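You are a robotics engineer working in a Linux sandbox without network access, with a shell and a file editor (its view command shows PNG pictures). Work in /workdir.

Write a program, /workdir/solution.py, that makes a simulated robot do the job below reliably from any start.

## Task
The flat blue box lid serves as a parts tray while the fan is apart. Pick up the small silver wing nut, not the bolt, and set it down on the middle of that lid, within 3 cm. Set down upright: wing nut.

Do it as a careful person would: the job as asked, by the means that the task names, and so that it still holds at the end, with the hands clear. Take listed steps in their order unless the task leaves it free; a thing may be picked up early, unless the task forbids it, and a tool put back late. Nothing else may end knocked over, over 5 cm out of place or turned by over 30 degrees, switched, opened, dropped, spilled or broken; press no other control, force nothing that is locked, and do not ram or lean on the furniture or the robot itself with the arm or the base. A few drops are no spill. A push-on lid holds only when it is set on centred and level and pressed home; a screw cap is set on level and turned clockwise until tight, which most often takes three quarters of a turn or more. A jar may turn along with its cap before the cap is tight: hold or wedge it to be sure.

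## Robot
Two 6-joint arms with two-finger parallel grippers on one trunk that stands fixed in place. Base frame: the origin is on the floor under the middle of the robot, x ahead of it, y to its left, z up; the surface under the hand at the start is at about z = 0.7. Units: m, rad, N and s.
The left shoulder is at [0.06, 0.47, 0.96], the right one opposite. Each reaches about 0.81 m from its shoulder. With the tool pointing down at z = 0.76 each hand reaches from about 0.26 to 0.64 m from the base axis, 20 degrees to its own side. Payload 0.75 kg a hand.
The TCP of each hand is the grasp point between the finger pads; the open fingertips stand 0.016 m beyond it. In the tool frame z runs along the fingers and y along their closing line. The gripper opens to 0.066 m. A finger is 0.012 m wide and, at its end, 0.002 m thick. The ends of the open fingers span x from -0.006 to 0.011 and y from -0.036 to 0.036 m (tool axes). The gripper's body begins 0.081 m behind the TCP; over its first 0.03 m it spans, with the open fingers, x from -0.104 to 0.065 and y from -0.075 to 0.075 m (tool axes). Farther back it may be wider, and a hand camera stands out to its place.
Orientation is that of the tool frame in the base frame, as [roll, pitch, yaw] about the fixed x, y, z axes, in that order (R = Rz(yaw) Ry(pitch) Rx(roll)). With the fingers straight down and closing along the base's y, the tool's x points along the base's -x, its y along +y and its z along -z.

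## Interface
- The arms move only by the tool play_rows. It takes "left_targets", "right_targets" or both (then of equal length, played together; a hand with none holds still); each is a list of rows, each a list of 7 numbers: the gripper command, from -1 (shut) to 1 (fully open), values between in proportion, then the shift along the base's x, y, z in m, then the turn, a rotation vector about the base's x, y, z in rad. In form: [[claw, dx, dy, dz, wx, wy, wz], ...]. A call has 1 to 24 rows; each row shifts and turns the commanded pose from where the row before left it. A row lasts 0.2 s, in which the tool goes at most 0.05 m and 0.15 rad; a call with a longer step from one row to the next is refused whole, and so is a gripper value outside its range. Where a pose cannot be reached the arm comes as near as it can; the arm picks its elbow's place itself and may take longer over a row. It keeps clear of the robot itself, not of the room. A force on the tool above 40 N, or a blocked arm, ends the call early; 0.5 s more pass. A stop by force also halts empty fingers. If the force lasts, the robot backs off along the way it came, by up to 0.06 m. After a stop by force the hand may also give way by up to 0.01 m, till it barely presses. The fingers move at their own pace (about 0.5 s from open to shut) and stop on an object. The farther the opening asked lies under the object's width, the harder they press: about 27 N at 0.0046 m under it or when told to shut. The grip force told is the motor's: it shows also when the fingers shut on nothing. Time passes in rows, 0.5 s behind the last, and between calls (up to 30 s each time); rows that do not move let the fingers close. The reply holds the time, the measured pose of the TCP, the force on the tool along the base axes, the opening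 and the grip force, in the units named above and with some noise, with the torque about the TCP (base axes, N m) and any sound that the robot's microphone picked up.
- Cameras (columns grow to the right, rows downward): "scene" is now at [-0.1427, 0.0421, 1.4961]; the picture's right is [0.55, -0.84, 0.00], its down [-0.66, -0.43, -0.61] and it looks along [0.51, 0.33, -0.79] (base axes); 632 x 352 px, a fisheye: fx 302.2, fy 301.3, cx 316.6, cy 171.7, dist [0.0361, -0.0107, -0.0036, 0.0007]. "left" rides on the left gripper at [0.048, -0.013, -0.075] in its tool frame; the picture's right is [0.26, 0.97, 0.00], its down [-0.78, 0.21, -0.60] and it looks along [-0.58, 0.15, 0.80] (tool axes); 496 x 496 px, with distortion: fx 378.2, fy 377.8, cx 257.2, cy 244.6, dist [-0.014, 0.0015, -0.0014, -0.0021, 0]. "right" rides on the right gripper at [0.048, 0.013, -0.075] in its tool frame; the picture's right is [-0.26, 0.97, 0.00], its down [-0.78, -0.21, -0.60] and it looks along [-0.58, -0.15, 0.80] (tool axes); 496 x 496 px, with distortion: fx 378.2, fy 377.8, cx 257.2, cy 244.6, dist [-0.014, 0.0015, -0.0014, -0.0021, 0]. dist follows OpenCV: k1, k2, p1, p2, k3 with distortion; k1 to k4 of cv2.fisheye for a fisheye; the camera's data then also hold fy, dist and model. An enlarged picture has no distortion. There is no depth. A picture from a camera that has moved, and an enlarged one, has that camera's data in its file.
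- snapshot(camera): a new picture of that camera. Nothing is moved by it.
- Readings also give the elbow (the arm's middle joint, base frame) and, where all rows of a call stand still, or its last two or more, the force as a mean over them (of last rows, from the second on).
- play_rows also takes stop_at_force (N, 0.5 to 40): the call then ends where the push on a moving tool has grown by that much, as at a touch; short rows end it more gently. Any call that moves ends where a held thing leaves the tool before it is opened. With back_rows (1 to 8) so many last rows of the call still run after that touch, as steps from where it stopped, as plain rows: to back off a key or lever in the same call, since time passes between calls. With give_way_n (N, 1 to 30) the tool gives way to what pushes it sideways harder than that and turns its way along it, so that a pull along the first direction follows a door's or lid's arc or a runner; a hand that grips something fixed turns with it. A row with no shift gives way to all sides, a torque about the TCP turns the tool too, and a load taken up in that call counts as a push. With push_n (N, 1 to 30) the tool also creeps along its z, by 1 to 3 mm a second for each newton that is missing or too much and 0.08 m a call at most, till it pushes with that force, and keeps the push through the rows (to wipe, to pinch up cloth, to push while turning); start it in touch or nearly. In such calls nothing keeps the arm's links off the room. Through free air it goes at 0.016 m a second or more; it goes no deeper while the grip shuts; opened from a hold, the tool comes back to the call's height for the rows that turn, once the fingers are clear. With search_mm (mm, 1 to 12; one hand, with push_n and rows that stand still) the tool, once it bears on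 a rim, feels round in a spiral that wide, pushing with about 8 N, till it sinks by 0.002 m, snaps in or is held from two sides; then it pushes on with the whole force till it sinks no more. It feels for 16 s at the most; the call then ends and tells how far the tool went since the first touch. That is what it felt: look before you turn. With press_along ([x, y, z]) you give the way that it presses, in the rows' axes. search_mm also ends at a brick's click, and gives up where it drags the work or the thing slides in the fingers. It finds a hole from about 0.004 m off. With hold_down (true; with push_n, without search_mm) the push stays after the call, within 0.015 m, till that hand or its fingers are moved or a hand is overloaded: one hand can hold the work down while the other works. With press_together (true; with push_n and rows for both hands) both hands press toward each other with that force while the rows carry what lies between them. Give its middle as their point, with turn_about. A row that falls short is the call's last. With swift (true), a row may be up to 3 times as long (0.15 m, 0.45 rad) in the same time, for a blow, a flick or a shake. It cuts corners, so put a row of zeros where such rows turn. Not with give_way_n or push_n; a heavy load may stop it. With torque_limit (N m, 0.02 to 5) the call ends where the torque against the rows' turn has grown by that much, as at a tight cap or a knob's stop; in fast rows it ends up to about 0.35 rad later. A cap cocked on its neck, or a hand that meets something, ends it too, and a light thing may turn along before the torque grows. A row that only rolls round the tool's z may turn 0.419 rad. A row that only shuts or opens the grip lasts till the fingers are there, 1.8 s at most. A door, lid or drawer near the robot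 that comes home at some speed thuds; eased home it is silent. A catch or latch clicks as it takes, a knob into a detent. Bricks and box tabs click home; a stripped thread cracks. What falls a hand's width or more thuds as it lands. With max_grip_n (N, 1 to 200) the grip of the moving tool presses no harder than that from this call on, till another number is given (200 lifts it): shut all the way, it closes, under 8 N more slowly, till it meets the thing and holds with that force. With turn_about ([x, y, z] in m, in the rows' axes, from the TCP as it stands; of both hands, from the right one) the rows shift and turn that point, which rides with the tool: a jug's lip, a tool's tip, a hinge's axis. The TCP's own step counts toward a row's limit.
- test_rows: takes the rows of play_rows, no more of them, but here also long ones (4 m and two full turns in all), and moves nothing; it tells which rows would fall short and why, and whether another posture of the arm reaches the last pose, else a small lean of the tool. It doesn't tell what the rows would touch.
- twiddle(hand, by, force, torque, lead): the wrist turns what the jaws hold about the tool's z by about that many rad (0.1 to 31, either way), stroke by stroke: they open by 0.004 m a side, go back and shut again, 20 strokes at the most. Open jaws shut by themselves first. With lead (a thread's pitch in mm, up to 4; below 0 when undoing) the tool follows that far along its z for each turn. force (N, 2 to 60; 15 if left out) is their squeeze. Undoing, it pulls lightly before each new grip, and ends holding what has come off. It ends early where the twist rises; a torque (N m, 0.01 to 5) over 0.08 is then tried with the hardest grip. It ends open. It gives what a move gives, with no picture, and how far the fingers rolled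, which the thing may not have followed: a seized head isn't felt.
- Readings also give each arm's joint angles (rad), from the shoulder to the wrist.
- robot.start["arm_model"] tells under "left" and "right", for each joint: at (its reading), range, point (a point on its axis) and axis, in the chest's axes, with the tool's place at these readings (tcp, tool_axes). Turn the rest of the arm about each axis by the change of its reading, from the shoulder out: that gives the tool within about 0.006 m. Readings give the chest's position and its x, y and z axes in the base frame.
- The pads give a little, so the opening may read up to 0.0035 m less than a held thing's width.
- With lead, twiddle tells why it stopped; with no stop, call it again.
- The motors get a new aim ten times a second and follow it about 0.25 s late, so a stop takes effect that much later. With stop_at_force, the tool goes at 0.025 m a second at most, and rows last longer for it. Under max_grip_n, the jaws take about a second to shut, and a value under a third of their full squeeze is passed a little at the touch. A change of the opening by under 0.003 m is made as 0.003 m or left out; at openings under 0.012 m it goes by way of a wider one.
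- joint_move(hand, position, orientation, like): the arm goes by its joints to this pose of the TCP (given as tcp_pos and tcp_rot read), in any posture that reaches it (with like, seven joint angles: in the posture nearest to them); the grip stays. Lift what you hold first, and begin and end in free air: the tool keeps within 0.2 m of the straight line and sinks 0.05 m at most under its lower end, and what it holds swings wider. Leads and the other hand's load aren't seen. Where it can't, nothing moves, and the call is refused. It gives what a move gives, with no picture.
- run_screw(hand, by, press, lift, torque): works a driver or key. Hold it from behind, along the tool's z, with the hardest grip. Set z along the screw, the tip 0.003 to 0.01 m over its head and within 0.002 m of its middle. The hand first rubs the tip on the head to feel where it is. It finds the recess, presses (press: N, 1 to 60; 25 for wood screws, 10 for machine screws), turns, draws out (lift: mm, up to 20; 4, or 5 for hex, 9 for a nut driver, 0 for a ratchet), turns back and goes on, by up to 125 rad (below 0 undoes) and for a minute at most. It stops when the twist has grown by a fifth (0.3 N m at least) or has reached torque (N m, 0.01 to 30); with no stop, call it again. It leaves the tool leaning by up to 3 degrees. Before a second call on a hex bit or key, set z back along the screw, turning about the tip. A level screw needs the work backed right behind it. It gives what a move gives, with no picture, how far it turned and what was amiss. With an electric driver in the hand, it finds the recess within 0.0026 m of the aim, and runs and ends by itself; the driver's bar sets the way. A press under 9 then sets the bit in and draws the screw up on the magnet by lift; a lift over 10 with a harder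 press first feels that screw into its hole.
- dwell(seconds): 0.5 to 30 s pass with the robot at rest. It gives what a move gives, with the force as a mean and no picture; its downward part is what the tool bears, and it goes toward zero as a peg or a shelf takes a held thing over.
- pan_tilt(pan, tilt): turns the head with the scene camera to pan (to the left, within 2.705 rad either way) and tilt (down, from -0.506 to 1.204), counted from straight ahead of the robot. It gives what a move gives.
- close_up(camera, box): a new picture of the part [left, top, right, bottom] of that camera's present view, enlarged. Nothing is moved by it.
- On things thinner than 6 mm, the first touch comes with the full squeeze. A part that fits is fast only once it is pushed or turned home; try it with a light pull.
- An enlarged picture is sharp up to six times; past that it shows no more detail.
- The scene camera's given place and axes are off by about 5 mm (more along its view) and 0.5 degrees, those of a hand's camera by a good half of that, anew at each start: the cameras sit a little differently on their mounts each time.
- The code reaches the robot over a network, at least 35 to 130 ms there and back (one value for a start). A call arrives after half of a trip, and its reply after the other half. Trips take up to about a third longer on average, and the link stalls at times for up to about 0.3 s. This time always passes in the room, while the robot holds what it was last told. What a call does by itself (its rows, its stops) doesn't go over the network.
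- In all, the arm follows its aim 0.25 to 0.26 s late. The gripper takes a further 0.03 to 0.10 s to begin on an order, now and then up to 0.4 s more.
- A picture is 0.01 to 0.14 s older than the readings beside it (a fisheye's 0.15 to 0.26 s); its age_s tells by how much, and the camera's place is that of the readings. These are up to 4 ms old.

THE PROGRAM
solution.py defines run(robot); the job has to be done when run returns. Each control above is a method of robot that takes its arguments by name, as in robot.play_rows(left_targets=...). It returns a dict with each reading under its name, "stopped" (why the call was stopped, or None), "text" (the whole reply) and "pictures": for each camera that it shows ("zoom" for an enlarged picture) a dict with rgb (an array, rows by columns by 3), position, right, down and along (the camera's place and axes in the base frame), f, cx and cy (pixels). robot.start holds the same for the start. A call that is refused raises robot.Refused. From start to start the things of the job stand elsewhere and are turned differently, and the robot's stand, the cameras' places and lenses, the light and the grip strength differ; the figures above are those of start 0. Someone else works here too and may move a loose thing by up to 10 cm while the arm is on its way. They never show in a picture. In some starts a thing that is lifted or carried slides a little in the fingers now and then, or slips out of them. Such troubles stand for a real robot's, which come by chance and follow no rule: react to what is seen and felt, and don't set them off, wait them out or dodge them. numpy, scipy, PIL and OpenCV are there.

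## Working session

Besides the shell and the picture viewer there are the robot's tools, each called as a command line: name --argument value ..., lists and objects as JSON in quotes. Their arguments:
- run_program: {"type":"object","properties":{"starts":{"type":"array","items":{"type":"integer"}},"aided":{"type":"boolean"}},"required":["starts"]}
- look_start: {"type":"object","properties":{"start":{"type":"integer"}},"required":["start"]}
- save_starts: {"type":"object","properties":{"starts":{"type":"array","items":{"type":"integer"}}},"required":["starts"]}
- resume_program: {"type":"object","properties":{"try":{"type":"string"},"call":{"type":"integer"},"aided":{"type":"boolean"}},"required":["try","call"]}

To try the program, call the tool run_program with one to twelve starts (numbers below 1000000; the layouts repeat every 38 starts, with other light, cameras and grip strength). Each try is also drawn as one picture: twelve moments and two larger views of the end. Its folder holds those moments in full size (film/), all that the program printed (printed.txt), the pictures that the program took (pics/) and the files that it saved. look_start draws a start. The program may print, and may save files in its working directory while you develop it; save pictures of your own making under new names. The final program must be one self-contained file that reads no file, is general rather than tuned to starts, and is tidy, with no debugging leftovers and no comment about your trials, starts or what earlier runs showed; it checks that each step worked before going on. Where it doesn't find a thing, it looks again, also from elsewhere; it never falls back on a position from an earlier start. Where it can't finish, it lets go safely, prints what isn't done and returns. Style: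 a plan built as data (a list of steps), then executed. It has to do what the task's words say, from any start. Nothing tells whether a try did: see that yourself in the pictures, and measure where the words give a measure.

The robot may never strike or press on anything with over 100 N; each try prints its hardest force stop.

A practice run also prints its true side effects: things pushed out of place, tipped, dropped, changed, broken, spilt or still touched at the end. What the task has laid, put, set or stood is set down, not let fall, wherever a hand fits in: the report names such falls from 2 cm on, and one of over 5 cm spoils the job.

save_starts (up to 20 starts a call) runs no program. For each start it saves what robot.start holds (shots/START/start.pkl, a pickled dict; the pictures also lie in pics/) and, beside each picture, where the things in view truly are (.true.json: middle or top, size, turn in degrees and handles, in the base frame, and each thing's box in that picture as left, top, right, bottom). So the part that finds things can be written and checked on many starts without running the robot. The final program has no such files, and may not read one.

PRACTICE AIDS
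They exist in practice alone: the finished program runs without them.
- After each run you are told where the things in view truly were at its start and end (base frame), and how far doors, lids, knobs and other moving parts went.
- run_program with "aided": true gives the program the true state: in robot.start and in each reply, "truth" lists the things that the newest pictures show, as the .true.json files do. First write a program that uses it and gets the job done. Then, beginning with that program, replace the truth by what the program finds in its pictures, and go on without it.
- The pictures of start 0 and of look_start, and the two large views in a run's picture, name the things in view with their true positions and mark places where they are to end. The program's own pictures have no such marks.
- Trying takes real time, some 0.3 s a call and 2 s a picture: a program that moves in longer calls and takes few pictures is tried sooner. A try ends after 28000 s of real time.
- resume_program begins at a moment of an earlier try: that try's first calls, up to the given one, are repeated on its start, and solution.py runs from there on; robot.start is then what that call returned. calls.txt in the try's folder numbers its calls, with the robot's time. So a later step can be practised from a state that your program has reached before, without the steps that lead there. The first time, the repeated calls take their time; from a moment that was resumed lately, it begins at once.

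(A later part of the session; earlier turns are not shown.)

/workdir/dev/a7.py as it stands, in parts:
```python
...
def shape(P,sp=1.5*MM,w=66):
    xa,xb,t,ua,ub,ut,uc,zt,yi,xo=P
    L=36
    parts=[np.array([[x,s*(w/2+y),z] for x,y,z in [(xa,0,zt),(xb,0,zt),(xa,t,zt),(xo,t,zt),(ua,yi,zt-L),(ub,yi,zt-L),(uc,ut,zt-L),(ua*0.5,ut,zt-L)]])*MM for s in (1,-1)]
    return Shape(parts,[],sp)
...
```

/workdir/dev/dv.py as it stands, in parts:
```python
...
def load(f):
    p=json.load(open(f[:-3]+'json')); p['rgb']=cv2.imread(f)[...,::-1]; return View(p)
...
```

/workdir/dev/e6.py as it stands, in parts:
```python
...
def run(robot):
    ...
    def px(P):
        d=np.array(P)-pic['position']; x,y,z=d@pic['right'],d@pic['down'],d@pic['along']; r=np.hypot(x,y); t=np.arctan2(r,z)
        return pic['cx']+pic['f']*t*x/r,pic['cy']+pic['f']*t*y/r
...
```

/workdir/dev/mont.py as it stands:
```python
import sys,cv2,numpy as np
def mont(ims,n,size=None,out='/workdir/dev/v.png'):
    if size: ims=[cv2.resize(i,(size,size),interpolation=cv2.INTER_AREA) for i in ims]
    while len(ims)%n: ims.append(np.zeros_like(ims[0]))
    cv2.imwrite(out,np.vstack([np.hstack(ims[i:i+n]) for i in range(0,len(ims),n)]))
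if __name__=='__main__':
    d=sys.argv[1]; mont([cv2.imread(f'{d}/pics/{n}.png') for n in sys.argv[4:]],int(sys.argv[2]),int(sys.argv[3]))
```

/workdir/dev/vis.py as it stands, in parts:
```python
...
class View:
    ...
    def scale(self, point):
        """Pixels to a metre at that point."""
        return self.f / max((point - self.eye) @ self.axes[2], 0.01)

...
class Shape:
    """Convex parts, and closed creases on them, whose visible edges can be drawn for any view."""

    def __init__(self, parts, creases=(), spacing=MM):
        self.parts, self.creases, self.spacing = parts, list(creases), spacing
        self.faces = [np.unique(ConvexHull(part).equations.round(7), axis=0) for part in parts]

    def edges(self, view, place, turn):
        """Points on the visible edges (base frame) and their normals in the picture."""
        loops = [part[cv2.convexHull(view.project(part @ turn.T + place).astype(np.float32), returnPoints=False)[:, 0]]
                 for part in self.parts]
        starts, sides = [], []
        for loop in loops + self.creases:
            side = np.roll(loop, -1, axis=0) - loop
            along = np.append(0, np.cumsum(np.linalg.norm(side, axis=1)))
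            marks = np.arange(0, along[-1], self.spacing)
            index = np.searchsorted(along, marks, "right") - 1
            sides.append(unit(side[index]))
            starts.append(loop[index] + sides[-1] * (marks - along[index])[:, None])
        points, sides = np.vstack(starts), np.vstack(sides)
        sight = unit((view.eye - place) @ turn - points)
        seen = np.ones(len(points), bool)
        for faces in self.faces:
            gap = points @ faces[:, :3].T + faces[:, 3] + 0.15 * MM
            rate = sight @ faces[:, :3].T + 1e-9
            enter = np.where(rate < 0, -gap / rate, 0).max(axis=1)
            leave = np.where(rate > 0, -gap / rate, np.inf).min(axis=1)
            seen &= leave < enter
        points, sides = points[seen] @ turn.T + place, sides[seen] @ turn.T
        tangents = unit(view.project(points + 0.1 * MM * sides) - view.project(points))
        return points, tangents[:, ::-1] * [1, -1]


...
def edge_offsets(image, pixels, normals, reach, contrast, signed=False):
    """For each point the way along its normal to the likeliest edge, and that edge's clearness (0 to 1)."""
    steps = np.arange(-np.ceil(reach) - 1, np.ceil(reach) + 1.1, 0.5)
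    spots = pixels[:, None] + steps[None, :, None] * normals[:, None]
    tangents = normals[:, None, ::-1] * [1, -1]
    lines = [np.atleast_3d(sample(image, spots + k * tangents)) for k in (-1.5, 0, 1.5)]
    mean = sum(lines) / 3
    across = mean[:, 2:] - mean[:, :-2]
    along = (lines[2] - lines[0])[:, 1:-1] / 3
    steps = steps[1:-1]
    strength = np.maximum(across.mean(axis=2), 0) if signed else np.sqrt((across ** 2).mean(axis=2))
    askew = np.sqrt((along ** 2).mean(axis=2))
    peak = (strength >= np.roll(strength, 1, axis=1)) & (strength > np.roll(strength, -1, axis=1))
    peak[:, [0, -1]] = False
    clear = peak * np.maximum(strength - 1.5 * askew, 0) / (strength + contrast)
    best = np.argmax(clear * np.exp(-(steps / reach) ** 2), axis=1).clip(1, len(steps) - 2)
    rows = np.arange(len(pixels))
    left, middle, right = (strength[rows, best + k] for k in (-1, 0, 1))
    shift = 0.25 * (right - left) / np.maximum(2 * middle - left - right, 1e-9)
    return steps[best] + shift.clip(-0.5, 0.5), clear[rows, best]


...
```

View /workdir/start0/pics/000_scene.png

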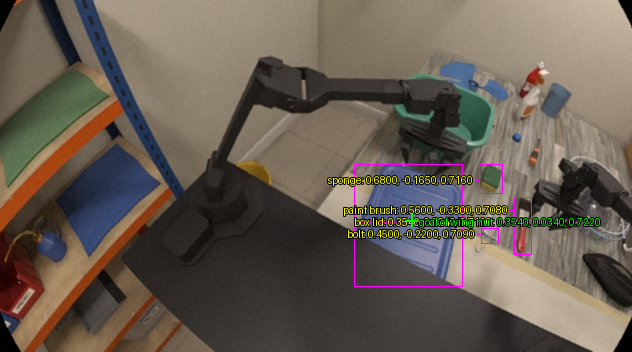

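```bash
cd /workdir; cat > dev/tab2.py <<'E'
import pickle,json,numpy as np
names={}
for s in range(38):
    d=pickle.load(open(f'shots/{s}/start.pkl','rb'))
    t={}
    for c in ['scene','left','right']:
        for th in json.load(open(f'shots/{s}/pics/000_{c}.true.json'))['things']:
            t.setdefault(th['name'],th)
    f=lambda n: (t[n]['centre'][:2],t[n].get('yaw')) if n in t else None
    n,l=t.get('wing nut'),t.get('box lid')
    ex=''
    if n and l:
        S={'R':np.array([.06,-.47]),'L':np.array([.06,.47])}
        ex=' '.join('%s %.2f/%.2f'%(k,np.linalg.norm(n['centre'][:2]-v),np.linalg.norm(l['centre'][:2]-v)) for k,v in S.items())
        a=np.radians(l['yaw']); loc=np.array([[np.cos(a),np.sin(a)],[-np.sin(a),np.cos(a)]])@(np.array(n['centre'][:2])-l['centre'][:2])
        q=np.abs(loc)-[.15,.095]; ex+=' gap %.3f'%(np.linalg.norm(np.maximum(q,0))+min(q.max(),0)-.05)
    print(s,f('wing nut'),f('box lid'),ex)
    for k,v in t.items(): names.setdefault(k,[]).append((v['centre'],v.get('size'),v.get('top_z') or v.get('foot_top_z')))
for k,v in names.items():
    c=np.array([x[0] for x in v]); print(k,len(v),c.min(0),c.max(0),v[0][1:])
print(pickle.load(open('shots/0/start.pkl','rb'))['arm_model']['right'])
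E
python3 dev/tab2.py; python3 dev/mont.py runs/009_start13 4 380 $(ls runs/009_start13/pics | grep png | sed 's/.png//' | tail -12)
```

```text
0 ([0.384, -0.197], 129.0) ([0.354, 0.034], 9.0) R 0.42/0.58 L 0.74/0.53 gap 0.088
1 None ([0.304, 0.178], -98.0) 
2 None ([0.314, 0.172], 119.0) 
3 None ([0.333, 0.159], -10.0) 
4 ([0.306, -0.066], -119.0) ([0.305, 0.276], -176.0) R 0.47/0.79 L 0.59/0.31 gap 0.196
5 ([0.297, -0.158], 131.0) ([0.39, 0.157], 169.0) R 0.39/0.71 L 0.67/0.45 gap 0.182
6 ([0.283, -0.175], 37.0) ([0.427, 0.057], -164.0) R 0.37/0.64 L 0.68/0.55 gap 0.053
7 None ([0.353, 0.161], 167.0) 
8 None ([0.357, 0.14], -114.0) 
9 ([0.342, -0.12], 27.0) ([0.489, 0.213], -6.0) R 0.45/0.81 L 0.65/0.50 gap 0.202
10 None ([0.374, 0.169], 21.0) 
11 None ([0.404, 0.119], -144.0) 
12 ([0.356, -0.107], 17.0) ([0.368, 0.141], -14.0) R 0.47/0.68 L 0.65/0.45 gap 0.099
13 ([0.459, -0.104], -34.0) ([0.441, 0.14], 8.0) R 0.54/0.72 L 0.70/0.50 gap 0.099
14 None ([0.34, 0.038], -162.0) 
15 ([0.318, -0.166], 137.0) ([0.455, 0.125], -162.0) R 0.40/0.71 L 0.69/0.52 gap 0.106
16 ([0.356, -0.173], -163.0) ([0.407, 0.108], -140.0) R 0.42/0.67 L 0.71/0.50 gap 0.062
17 ([0.335, -0.168], -156.0) ([0.361, 0.149], 66.0) R 0.41/0.69 L 0.69/0.44 gap 0.101
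18 None ([0.38, 0.225], -172.0) 
19 ([0.403, -0.214], -76.0) ([0.338, 0.045], -88.0) R 0.43/0.59 L 0.77/0.51 gap 0.061
20 None ([0.319, 0.067], 3.0) 
21 ([0.368, -0.06], 166.0) ([0.333, 0.203], -92.0) R 0.51/0.73 L 0.61/0.38 gap 0.062
22 ([0.438, -0.151], -89.0) ([0.376, 0.152], -71.0) R 0.49/0.70 L 0.73/0.45 gap 0.107
23 ([0.362, -0.101], -89.0) ([0.397, 0.131], -18.0) R 0.48/0.69 L 0.65/0.48 gap 0.086
24 None ([0.368, 0.147], -87.0) 
25 None ([0.433, 0.089], 97.0) 
26 None ([0.463, 0.052], -7.0) 
27 ([0.425, -0.044], 5.0) ([0.366, 0.205], -3.0) R 0.56/0.74 L 0.63/0.40 gap 0.101
28 ([0.312, -0.074], 9.0) ([0.324, 0.235], -176.0) R 0.47/0.75 L 0.60/0.35 gap 0.162
29 ([0.315, -0.197], 9.0) ([0.333, 0.088], -116.0) R 0.37/0.62 L 0.71/0.47 gap 0.065
30 None ([0.454, 0.122], -87.0) 
31 None ([0.346, 0.118], 127.0) 
32 ([0.406, -0.136], 75.0) ([0.364, 0.134], -10.0) R 0.48/0.68 L 0.70/0.45 gap 0.114
33 None ([0.54, 0.002], -127.0) 
34 None ([0.371, 0.152], 4.0) 
35 None ([0.44, 0.157], -77.0) 
36 ([0.305, -0.024], -13.0) ([0.368, 0.183], 2.0) R 0.51/0.72 L 0.55/0.42 gap 0.060
37 ([0.417, -0.139], 4.0) ([0.465, 0.133], 91.0) R 0.49/0.73 L 0.71/0.53 gap 0.071
wing nut 20 [ 0.283 -0.214  0.71 ] [ 0.459 -0.024  0.71 ] ([0.038, 0.012, 0.019], [0.7, 0.719])
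box lid 38 [0.304 0.002 0.712] [0.54  0.276 0.712] ([0.4, 0.29, 0.024], [0.7, 0.723])
bolt 38 [ 0.339 -0.226  0.709] [ 0.55  -0.12   0.709] ([0.058, 0.02, 0.017], [0.7, 0.717])
paint brush 37 [ 0.339 -0.382  0.708] [ 0.66  -0.23   0.708] ([0.22, 0.051, 0.017], [0.7, 0.717])
sponge 30 [ 0.541 -0.35   0.716] [ 0.73  -0.065  0.716] (None, 0.732)
washing up bowl 19 [0.74  0.09  0.775] [0.84  0.19  0.775] ([0.36, 0.32, 0.15], [0.7, 0.85])
fourth rim clip of the small front guard 8 [ 0.597 -0.523  0.779] [ 0.747 -0.473  0.779] (None, None)
{'at': [0.52325, 0.15673, 0.0, 1.77535, -0.00087, 1.22051, 0.52081], 'range': [[-3.05433, 3.05433], [-1.81514, 1.22173], [0.0, 0.0], [0.03491, 3.10669], [-3.05433, 3.05433], [-1.8326, 2.19911], [-3.05433, 3.05433]], 'point': [[0.06, -0.47, -0.0481], [0.06, -0.47, 0.0], [0.06, -0.47, 0.0], [0.1515, -0.4172, 0.287], [0.3136, -0.3237, 0.2163], [0.3946, -0.277, 0.181], [0.3937, -0.2776, 0.0763]], 'axis': [[0.0, 0.0, 1.0], [-0.4997, 0.8662, 0.0], [0.0, 0.0, 0.0], [-0.4997, 0.8662, 0.0], [0.8103, 0.4674, -0.3534], [-0.4999, 0.8661, -0.0009], [-0.0089, -0.0062, -0.9999]], 'slides': [False, False, False, False, False, False, False], 'tcp': [0.3929, -0.2782, -0.0187], 'tool_axes': [[-1.0, -0.0019, 0.0082], [-0.0019, 1.0, -0.0062], [-0.0082, -0.0062, -0.9999]]}
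```

View /workdir/dev/v.png

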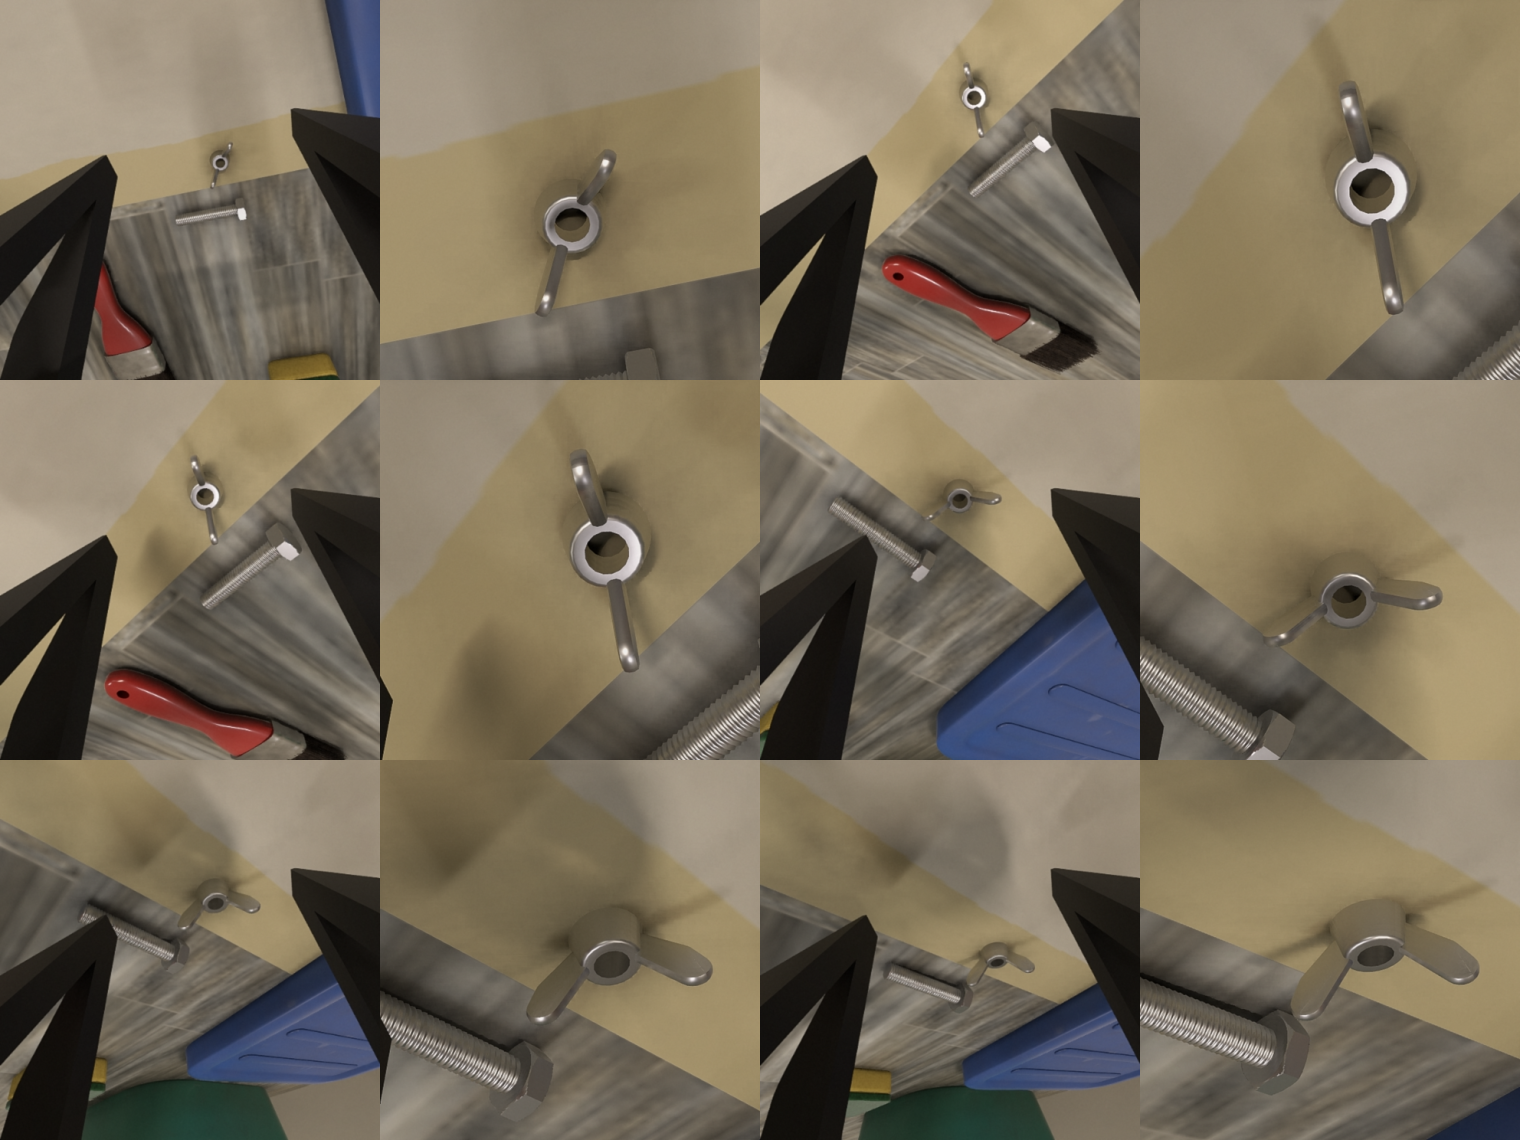

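```bash
mkdir -p /workdir/src; cd /workdir/src; cat > p1_vision.py <<'E'
"""Carry the wing nut to the middle of the blue box lid and leave it standing there."""
from collections import namedtuple

import cv2
import numpy as np
from scipy.spatial import ConvexHull
from scipy.spatial.transform import Rotation

MM = 0.001
DEG = np.pi / 180
UP = np.array([0.0, 0.0, 1.0])

TABLE_Z = 0.70
LID_HALF = np.array([0.20, 0.145])
LID_CORNER = 0.05
LID_FLOOR = 19 * MM
TIP = np.array([3.7, 0, 16]) * MM  # the middle of the fingertips in the tool frame
FULL_OPENING = 66 * MM

Match = namedtuple("Match", "place turn score")


class Setback(Exception):
    """A step did not work out."""


# ---------------------------------------------------------------- geometry

def length(vector):
    return np.linalg.norm(vector, axis=-1)


def unit(vector):
    return vector / np.maximum(length(vector)[..., None], 1e-12)


def wrap(angle, period=2 * np.pi):
    return (angle + period / 2) % period - period / 2


def bearing(vector):
    return np.arctan2(vector[..., 1], vector[..., 0])


def rotation(vector):
    return Rotation.from_rotvec(vector).as_matrix()


def ring(radius, z, count=32):
    angles = (np.arange(count) + 0.5) * 2 * np.pi / count
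    return np.column_stack([radius * np.cos(angles), radius * np.sin(angles), np.full(count, z)])


class Shape:
    """Convex parts, and closed creases on them, whose visible edges can be drawn for any view."""

    def __init__(self, parts, creases=(), spacing=MM):
        self.parts, self.creases, self.spacing = parts, list(creases), spacing
        self.faces = [np.unique(ConvexHull(part).equations.round(7), axis=0) for part in parts]

    def edges(self, view, place, turn):
        """Points on the visible edges (base frame) and their normals in the picture."""
        loops = []
        for part in self.parts:
            pixels = view.project(part @ turn.T + place).astype(np.float32)
            loops.append(part[cv2.convexHull(pixels, returnPoints=False)[:, 0]])
        points, sides = [], []
        for loop in loops + self.creases:
            side = np.roll(loop, -1, axis=0) - loop
            along = np.append(0, np.cumsum(length(side)))
            marks = np.arange(0, along[-1], self.spacing)
            index = np.searchsorted(along, marks, "right") - 1
            sides.append(unit(side[index]))
            points.append(loop[index] + sides[-1] * (marks - along[index])[:, None])
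        points, sides = np.vstack(points), np.vstack(sides)
        sight = unit((view.eye - place) @ turn - points)
        seen = np.ones(len(points), bool)
        for faces in self.faces:
            gap = points @ faces[:, :3].T + faces[:, 3] + 0.15 * MM
            rate = sight @ faces[:, :3].T + 1e-9
            enter = np.where(rate < 0, -gap / rate, 0).max(axis=1)
            leave = np.where(rate > 0, -gap / rate, np.inf).min(axis=1)
            seen &= leave < enter
        points, sides = points[seen] @ turn.T + place, sides[seen] @ turn.T
        tangents = unit(view.project(points + 0.1 * MM * sides) - view.project(points))
        return points, tangents[:, ::-1] * [1, -1]


def nut_shape():
    """The origin is under the hub, x runs along the wings."""
    hub = np.vstack([ring(8.07, 0), ring(6.05, 8.3), ring(5.55, 8.8)]) * MM
    profile = np.vstack([[(5, 0.7), (15.86, 10.46), (5, 8.45)], ring(3.24, 0, 16)[:, :2] + (15.75, 16.3)])
    wings = [np.array([(side * x, y, z) for x, z in profile for y in (-1.25, 1.25)]) * MM for side in (1, -1)]
    return Shape([hub] + wings, [ring(3.7, 8.8) * MM, ring(5.9, 8.7) * MM, ring(3.7, 0) * MM])


def fingers_shape():
    """The ends of the fully open fingers in the tool frame."""
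    corners = np.array([(-1.3, 0, 16), (8.85, 0, 16), (-1.3, 2.6, 16), (8.26, 2.6, 16),
                        (-13.9, 3.36, -20), (18.7, 3.36, -20), (15.6, 18, -20), (-7, 18, -20)]) * MM
    return Shape([(corners + (0, FULL_OPENING / 2, 0)) * (1, side, 1) for side in (1, -1)], spacing=1.5 * MM)


def lid_shape():
    """The origin is on the table under the middle, x runs along the long side."""
    loops = [ring(LID_CORNER - inset, z) for inset, z in ((0, 12 * MM), (3 * MM, 22 * MM))]
    spread = np.append(LID_HALF - LID_CORNER, 0)
    return Shape([np.vstack([loop + np.sign(loop) * spread for loop in loops])], spacing=10 * MM)


NUT, FINGERS, LID = nut_shape(), fingers_shape(), lid_shape()


def outside_lid(local):
    """How far points, given in the lid's frame, lie outside its outline (below 0: inside)."""
    beyond = np.abs(local[..., :2]) - (LID_HALF - LID_CORNER)
    return length(np.maximum(beyond, 0)) + np.minimum(beyond.max(axis=-1), 0) - LID_CORNER


# ---------------------------------------------------------------- seeing

class View:
    """A picture with its camera."""

    def __init__(self, picture):
        self.eye = np.array(picture["position"], float)
        self.axes = Rotation.from_matrix([picture[key] for key in ("right", "down", "along")]).as_matrix()
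        self.f = picture["f"]
        self.centre = np.array([picture["cx"], picture["cy"]])
        rgb = np.asarray(picture["rgb"], np.float32)
        self.size = np.array(rgb.shape[1::-1])
        self.shade = np.log(cv2.GaussianBlur(rgb, (0, 0), 0.8) + 20)

    def project(self, points):
        local = (points - self.eye) @ self.axes.T
        return self.centre + self.f * local[..., :2] / np.maximum(local[..., 2:], 0.01)

    def on_plane(self, pixel, z):
        ray = np.append((pixel - self.centre) / self.f, 1.0) @ self.axes
        return self.eye + ray * (z - self.eye[2]) / min(ray[2], -0.05)

    def scale(self, point):
        """Pixels to a metre at that point."""
        return self.f / max((point - self.eye) @ self.axes[2], 0.01)

    def shows(self, pixels):
        return np.all((pixels >= 2) & (pixels <= self.size - 3), axis=-1)


def sample(image, pixels):
    return cv2.remap(image, pixels.astype(np.float32), None, cv2.INTER_LINEAR, borderMode=cv2.BORDER_REPLICATE)


def edge_offsets(image, pixels, normals, reach, contrast, dark_inside):
    """For each point the way along its normal to the likeliest edge, and that edge's clearness (0 to 1)."""
    steps = np.arange(-np.ceil(reach) - 1, np.ceil(reach) + 1.1, 0.5)
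    spots = pixels[:, None] + steps[None, :, None] * normals[:, None]
    tangents = normals[:, None, ::-1] * [1, -1]
    lines = [np.atleast_3d(sample(image, spots + k * tangents)) for k in (-1.5, 0, 1.5)]
    mean = sum(lines) / 3
    across = mean[:, 2:] - mean[:, :-2]
    along = (lines[2] - lines[0])[:, 1:-1] / 3
    steps = steps[1:-1]
    strength = np.maximum(across.mean(axis=2), 0) if dark_inside else np.sqrt((across ** 2).mean(axis=2))
    askew = np.sqrt((along ** 2).mean(axis=2))
    peak = (strength >= np.roll(strength, 1, axis=1)) & (strength > np.roll(strength, -1, axis=1))
    peak[:, [0, -1]] = False
    clear = peak * np.maximum(strength - 1.5 * askew, 0) / (strength + contrast)
    best = np.argmax(clear * np.exp(-(steps / reach) ** 2), axis=1).clip(1, len(steps) - 2)
    rows = np.arange(len(pixels))
    left, middle, right = (strength[rows, best + k] for k in (-1, 0, 1))
    shift = 0.25 * (right - left) / np.maximum(2 * middle - left - right, 1e-9)
    return steps[best] + shift.clip(-0.5, 0.5), clear[rows, best]


def fit(view, image, shape, place, turn, doubt, reaches, contrast, dark_inside=False, pivot=np.zeros(3)):
    """Move a shape till its edges lie on the image's.

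    doubt: how far off its place (m) and turn (rad) may be; reaches: how far each pass looks for edges (mm).
    """
    change, score = np.zeros(6), 0.0
    prior = np.diag(1 / np.square(doubt))
    for reach in reaches:
        points, normals = shape.edges(view, place, turn)
        if len(points) < 20:
            return Match(place, turn, 0.0)
        pixels = view.project(points)
        width = np.clip(reach * MM * view.scale(place), 1.5, 60)
        offsets, clear = edge_offsets(image, pixels, normals, width, contrast, dark_inside)
        clear *= view.shows(pixels)
        score = float(np.mean(clear * np.exp(-(offsets / width) ** 2)))
        middle = place + turn @ pivot
        motions = list(np.eye(3)) + [np.cross(axis, points - middle) for axis in np.eye(3)]
        slopes = np.column_stack([((view.project(points + 1e-5 * motion) - pixels) * normals).sum(axis=1) / 1e-5
                                  for motion in motions])
        step = np.zeros(6)
        for _ in range(4):
            weight = clear / (1 + ((offsets - slopes @ step) / (0.4 * width)) ** 2) / width ** 2
            step = np.linalg.solve(slopes.T @ (slopes * weight[:, None]) + prior,
                                   slopes.T @ (weight * offsets) - prior @ change)
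        change += step
        turn = rotation(step[3:]) @ turn
        place = middle + step[:3] - turn @ pivot
    return Match(place, turn, score)


def best_of(matches):
    return max(matches, key=lambda match: match.score, default=Match(np.zeros(3), np.eye(3), 0.0))


def match_fingers(view, tcp, turn):
    """The tool's pose as the hand's own camera sees it."""
    shifts = np.array([(x, y, z) for x in (-5, 0, 5) for y in (-3, 3) for z in (-3, 3)]) * MM
    return best_of(fit(view, view.shade, FINGERS, tcp + turn @ shift, turn, [0.005] * 3 + [0.003] * 3,
                       (5, 4, 3, 2, 1.5, 1, 0.6, 0.6), 0.15, dark_inside=True) for shift in shifts)


def match_lid(view):
    """The blue patch of the lid's size. Dark things, as the robot is, may hide a part of it."""
    tint = view.shade[..., 2] - view.shade[..., 0]
    low, high = np.percentile(tint, [45, 94])
    blue = ((tint - low) / max(high - low, 0.3)).astype(np.float32)
    low, high = np.percentile(view.shade[..., 0], [25, 80])
    bright = np.clip((view.shade[..., 0] - low) / (high - low + 1e-6), 0, 1)
    evidence = np.where(blue > 0.6, 1, -bright).astype(np.float32)
    cell = 0.01
    grid = np.stack(np.meshgrid(np.arange(0, 0.9, cell), np.arange(-0.6, 0.7, cell), TABLE_Z + LID_FLOOR), axis=-1)
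    pixels = view.project(grid[:, :, 0])
    evidence = sample(evidence, pixels) * view.shows(pixels)
    span = np.arange(-30, 31) * cell
    around = np.stack(np.meshgrid(span, span, 0), axis=-1)[:, :, 0]
    guesses = []
    for yaw in np.arange(0, 180, 4) * DEG:
        gap = outside_lid(around @ rotation(UP * yaw))
        kernel = np.where(gap < 0, 1.0, -1.0 * (gap < 0.025))
        _, score, _, (u, v) = cv2.minMaxLoc(cv2.filter2D(evidence, -1, kernel, borderType=cv2.BORDER_CONSTANT))
        guesses.append(Match(grid[v, u, 0] - UP * LID_FLOOR, rotation(UP * yaw), score))
    guess = best_of(guesses)
    return fit(view, -np.clip(blue, 0.4, 0.95), LID, guess.place, guess.turn, [0.03, 0.03, 0.005, 0.008, 0.008, 0.1],
               (25, 15, 10, 6, 4, 3), 0.07, dark_inside=True)


def direction_maps(patch):
    """For twelve directions, where the patch has a clearer edge that way than its surroundings."""
    gx, gy = (cv2.Sobel(patch, cv2.CV_32F, *order, scale=1 / 8) for order in ((1, 0), (0, 1)))
    xx, xy, yy = ((a * b).mean(axis=2) for a, b in ((gx, gx), (gx, gy), (gy, gy)))
    strength = np.sqrt(xx + yy) + 1e-9
    maps = []
    for angle in np.arange(12) * np.pi / 12:
        c, s = np.cos(angle), np.sin(angle)
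        share = (c * c * xx + 2 * c * s * xy + s * s * yy) / strength ** 2
        response = cv2.dilate((share ** 4 * strength / (strength + 0.03)).astype(np.float32), np.ones((2, 2)))
        maps.append(response - 0.8 * cv2.blur(response, (15, 15)))
    return maps


def nut_guesses(view, turns, floor):
    """For each part of the picture and each turn, where a resting nut's edges match best."""
    count = np.ceil(view.size / (0.24 * view.f)).astype(int)
    cell, rim = view.size / count, 60
    for index in np.ndindex(*count):
        middle = (np.array(index) + 0.5) * cell
        z = floor(view.on_plane(middle, TABLE_Z + 10 * MM))
        spot = view.on_plane(middle, z + 8 * MM)
        zoom = 2.2 / MM / view.scale(spot)
        if not 0.1 < zoom < 2.5:
            continue
        span = np.ceil(cell * zoom).astype(int)
        grid = np.stack(np.meshgrid(*(np.arange(n + 2 * rim) - rim - n / 2 for n in span)), axis=-1)
        maps = direction_maps(sample(cv2.GaussianBlur(view.shade, (0, 0), 0.5 / zoom), middle + grid / zoom))
        for turn in turns:
            place = np.append(spot[:2], z - (np.vstack(NUT.parts) @ turn[2]).min())
            points, normals = NUT.edges(view, place, turn)
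            shifts = (np.round((view.project(points) - middle) * zoom).astype(int) + rim).clip(0, 2 * rim)
            total = np.zeros(span[::-1], np.float32)
            for (u, v), k in zip(shifts, np.round(bearing(normals) * 12 / np.pi).astype(int) % 12):
                total += maps[k][v:v + span[1], u:u + span[0]]
            _, score, _, corner = cv2.minMaxLoc(total)
            there = view.on_plane(middle + (np.array(corner) - span / 2 - 0.5) / zoom, spot[2])
            yield Match(place + there - spot, turn, score / np.sqrt(len(points) + 1))


def fit_nut(view, guess):
    return fit(view, view.shade, NUT, guess.place, guess.turn, [0.008] * 3 + [0.06, 0.06, 0.2],
               (1.5, 1.2, 1, 0.8, 0.6, 0.5, 0.5), 0.012, pivot=10 * MM * UP)


def match_nut(view, turns, floor, tries=6):
    """The best match of the wing nut, resting in one of these turns on the height that floor(point) gives."""
    kept = []
    for guess in sorted(nut_guesses(view, turns, floor), key=lambda match: -match.score):
        known = any(length(guess.place - other.place) < 4 * MM and guess.turn[:, 2] @ other.turn[:, 2] > 0.9
                    and abs(guess.turn[:, 0] @ other.turn[:, 0]) > 0.96 for other in kept)
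        if not known:
            kept.append(guess)
        if len(kept) == tries:
            break
    return best_of(fit_nut(view, guess) for guess in kept)

E
cat > /workdir/dev/dw.py <<'E'
import sys; sys.path[:0]=['/workdir/src','/workdir/dev']
from p1_vision import *; from mont import mont
import json,glob,pickle,time
np.set_printoptions(precision=2,suppress=True,linewidth=200)
def mk(p):
    v=View(p); v.rgb=np.asarray(p['rgb']); return v
def load(f):
    p=json.load(open(f[:-3]+'json')); p['rgb']=cv2.imread(f)[...,::-1]; return mk(p)
def draw(v,shape,m,half=26,size=300,txt=''):
    pts,n=shape.edges(v,m[0],m[1]); uv=v.project(pts); c=v.project(pts.mean(0)); r=half*MM*v.scale(m[0]); k=size/(2*r)
    M=np.array([[k,0,size/2-k*c[0]],[0,k,size/2-k*c[1]]]); im=cv2.warpAffine(v.rgb[...,::-1].astype(np.uint8),M,(size,size),flags=cv2.INTER_CUBIC)
    for p in uv@M[:,:2].T+M[:,2]: cv2.circle(im,tuple(np.round(p*16).astype(int).tolist()),12,(0,255,0),-1,cv2.LINE_AA,4)
    cv2.putText(im,txt+' %.2f'%m[2],(3,14),0,0.45,(0,0,255),1); return im
def undist(p):
    K=np.array([[p['f'],0,p['cx']],[0,p['fy'],p['cy']],[0,0,1]]); K2=K.copy(); K2[1,1]=p['f']
    q=dict(p); m1,m2=cv2.initUndistortRectifyMap(K,np.array(p['dist']),None,K2,(496,496),cv2.CV_32FC1); q['rgb']=cv2.remap(p['rgb'],m1,m2,cv2.INTER_CUBIC,borderMode=cv2.BORDER_REPLICATE); return mk(q)
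E
cat > /workdir/dev/b1.py <<'E'
from dw import *
ims=[]
for d in sorted(glob.glob('../runs/010_start*')):
    t=json.load(open(d+'/truth.json'))[1]['box lid']; v=load(sorted(glob.glob(d+'/pics/*zoom.png'))[0]); t0=time.time(); m=match_lid(v)
    print(d[-8:],'%.2f'%m.score,(m.place-t['centre'])[:2]*1000,np.round(wrap(bearing(m.turn[:,0])-t['yaw']*DEG,np.pi)/DEG,1),'%.2fs'%(time.time()-t0))
S=[];O=[];t0=time.time()
for s in range(40):
    d=pickle.load(open(f'../shots/{s}/start.pkl','rb'))
    for h in ('right','left'):
        v=undist(d['pictures'][h]); p=np.array(d[h+'_tcp_pos']); R=Rotation.from_euler('xyz',d[h+'_tcp_rot']).as_matrix()
        m=match_fingers(v,p,R); S.append(m.score); O.append(R.T@(m.place+m.turn@TIP-p-R@TIP)*1000); ims.append(draw(v,FINGERS,m,55,380))
print(time.time()-t0,np.sort(S)); O=np.array(O); print(O.mean(0),O.std(0),np.abs(O).max(0))
mont([ims[i] for i in np.argsort(S)[:8]],4)
E
cd /workdir/dev; python3 b1.py
```

```text
0_start1 0.45 [-2.9   8.88] -0.0 0.08s
_start10 0.46 [ 8.37 -1.53] 1.0 0.08s
_start11 0.55 [ 7.49 -0.98] -0.6 0.07s
_start14 0.50 [  4.74 -10.57] -0.0 0.08s
_start18 0.53 [-7.68  0.86] -0.4 0.07s
0_start2 0.47 [1.1  6.71] -0.4 0.08s
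_start20 0.43 [-4.02  7.64] 0.1 0.08s
_start24 0.57 [  3.6  -10.18] 0.4 0.08s
0_start3 0.47 [-6.31 -4.52] 0.1 0.07s
_start33 0.68 [-4.43  9.8 ] -0.1 0.08s
0_start7 0.51 [2.15 0.95] 0.3 0.07s
0_start8 0.53 [-4.8  -8.54] 0.4 0.07s
14.200508832931519 [0.33 0.33 0.34 0.34 0.34 0.35 0.35 0.35 0.35 0.36 0.36 0.36 0.36 0.36 0.37 0.37 0.37 0.37 0.37 0.37 0.37 0.37 0.37 0.37 0.38 0.38 0.38 0.38 0.38 0.38 0.39 0.39 0.39 0.39 0.39 0.39 0.39 0.39 0.39
 0.39 0.39 0.39 0.39 0.39 0.4  0.4  0.4  0.4  0.4  0.4  0.4  0.4  0.41 0.41 0.41 0.41 0.41 0.41 0.41 0.41 0.41 0.41 0.41 0.41 0.42 0.42 0.42 0.42 0.42 0.42 0.42 0.42 0.42 0.42 0.42 0.43 0.43 0.43
 0.45 0.46]
[-0.17 -0.03 -0.76] [2.88 1.76 3.52] [ 8.18  4.8  11.26]
```

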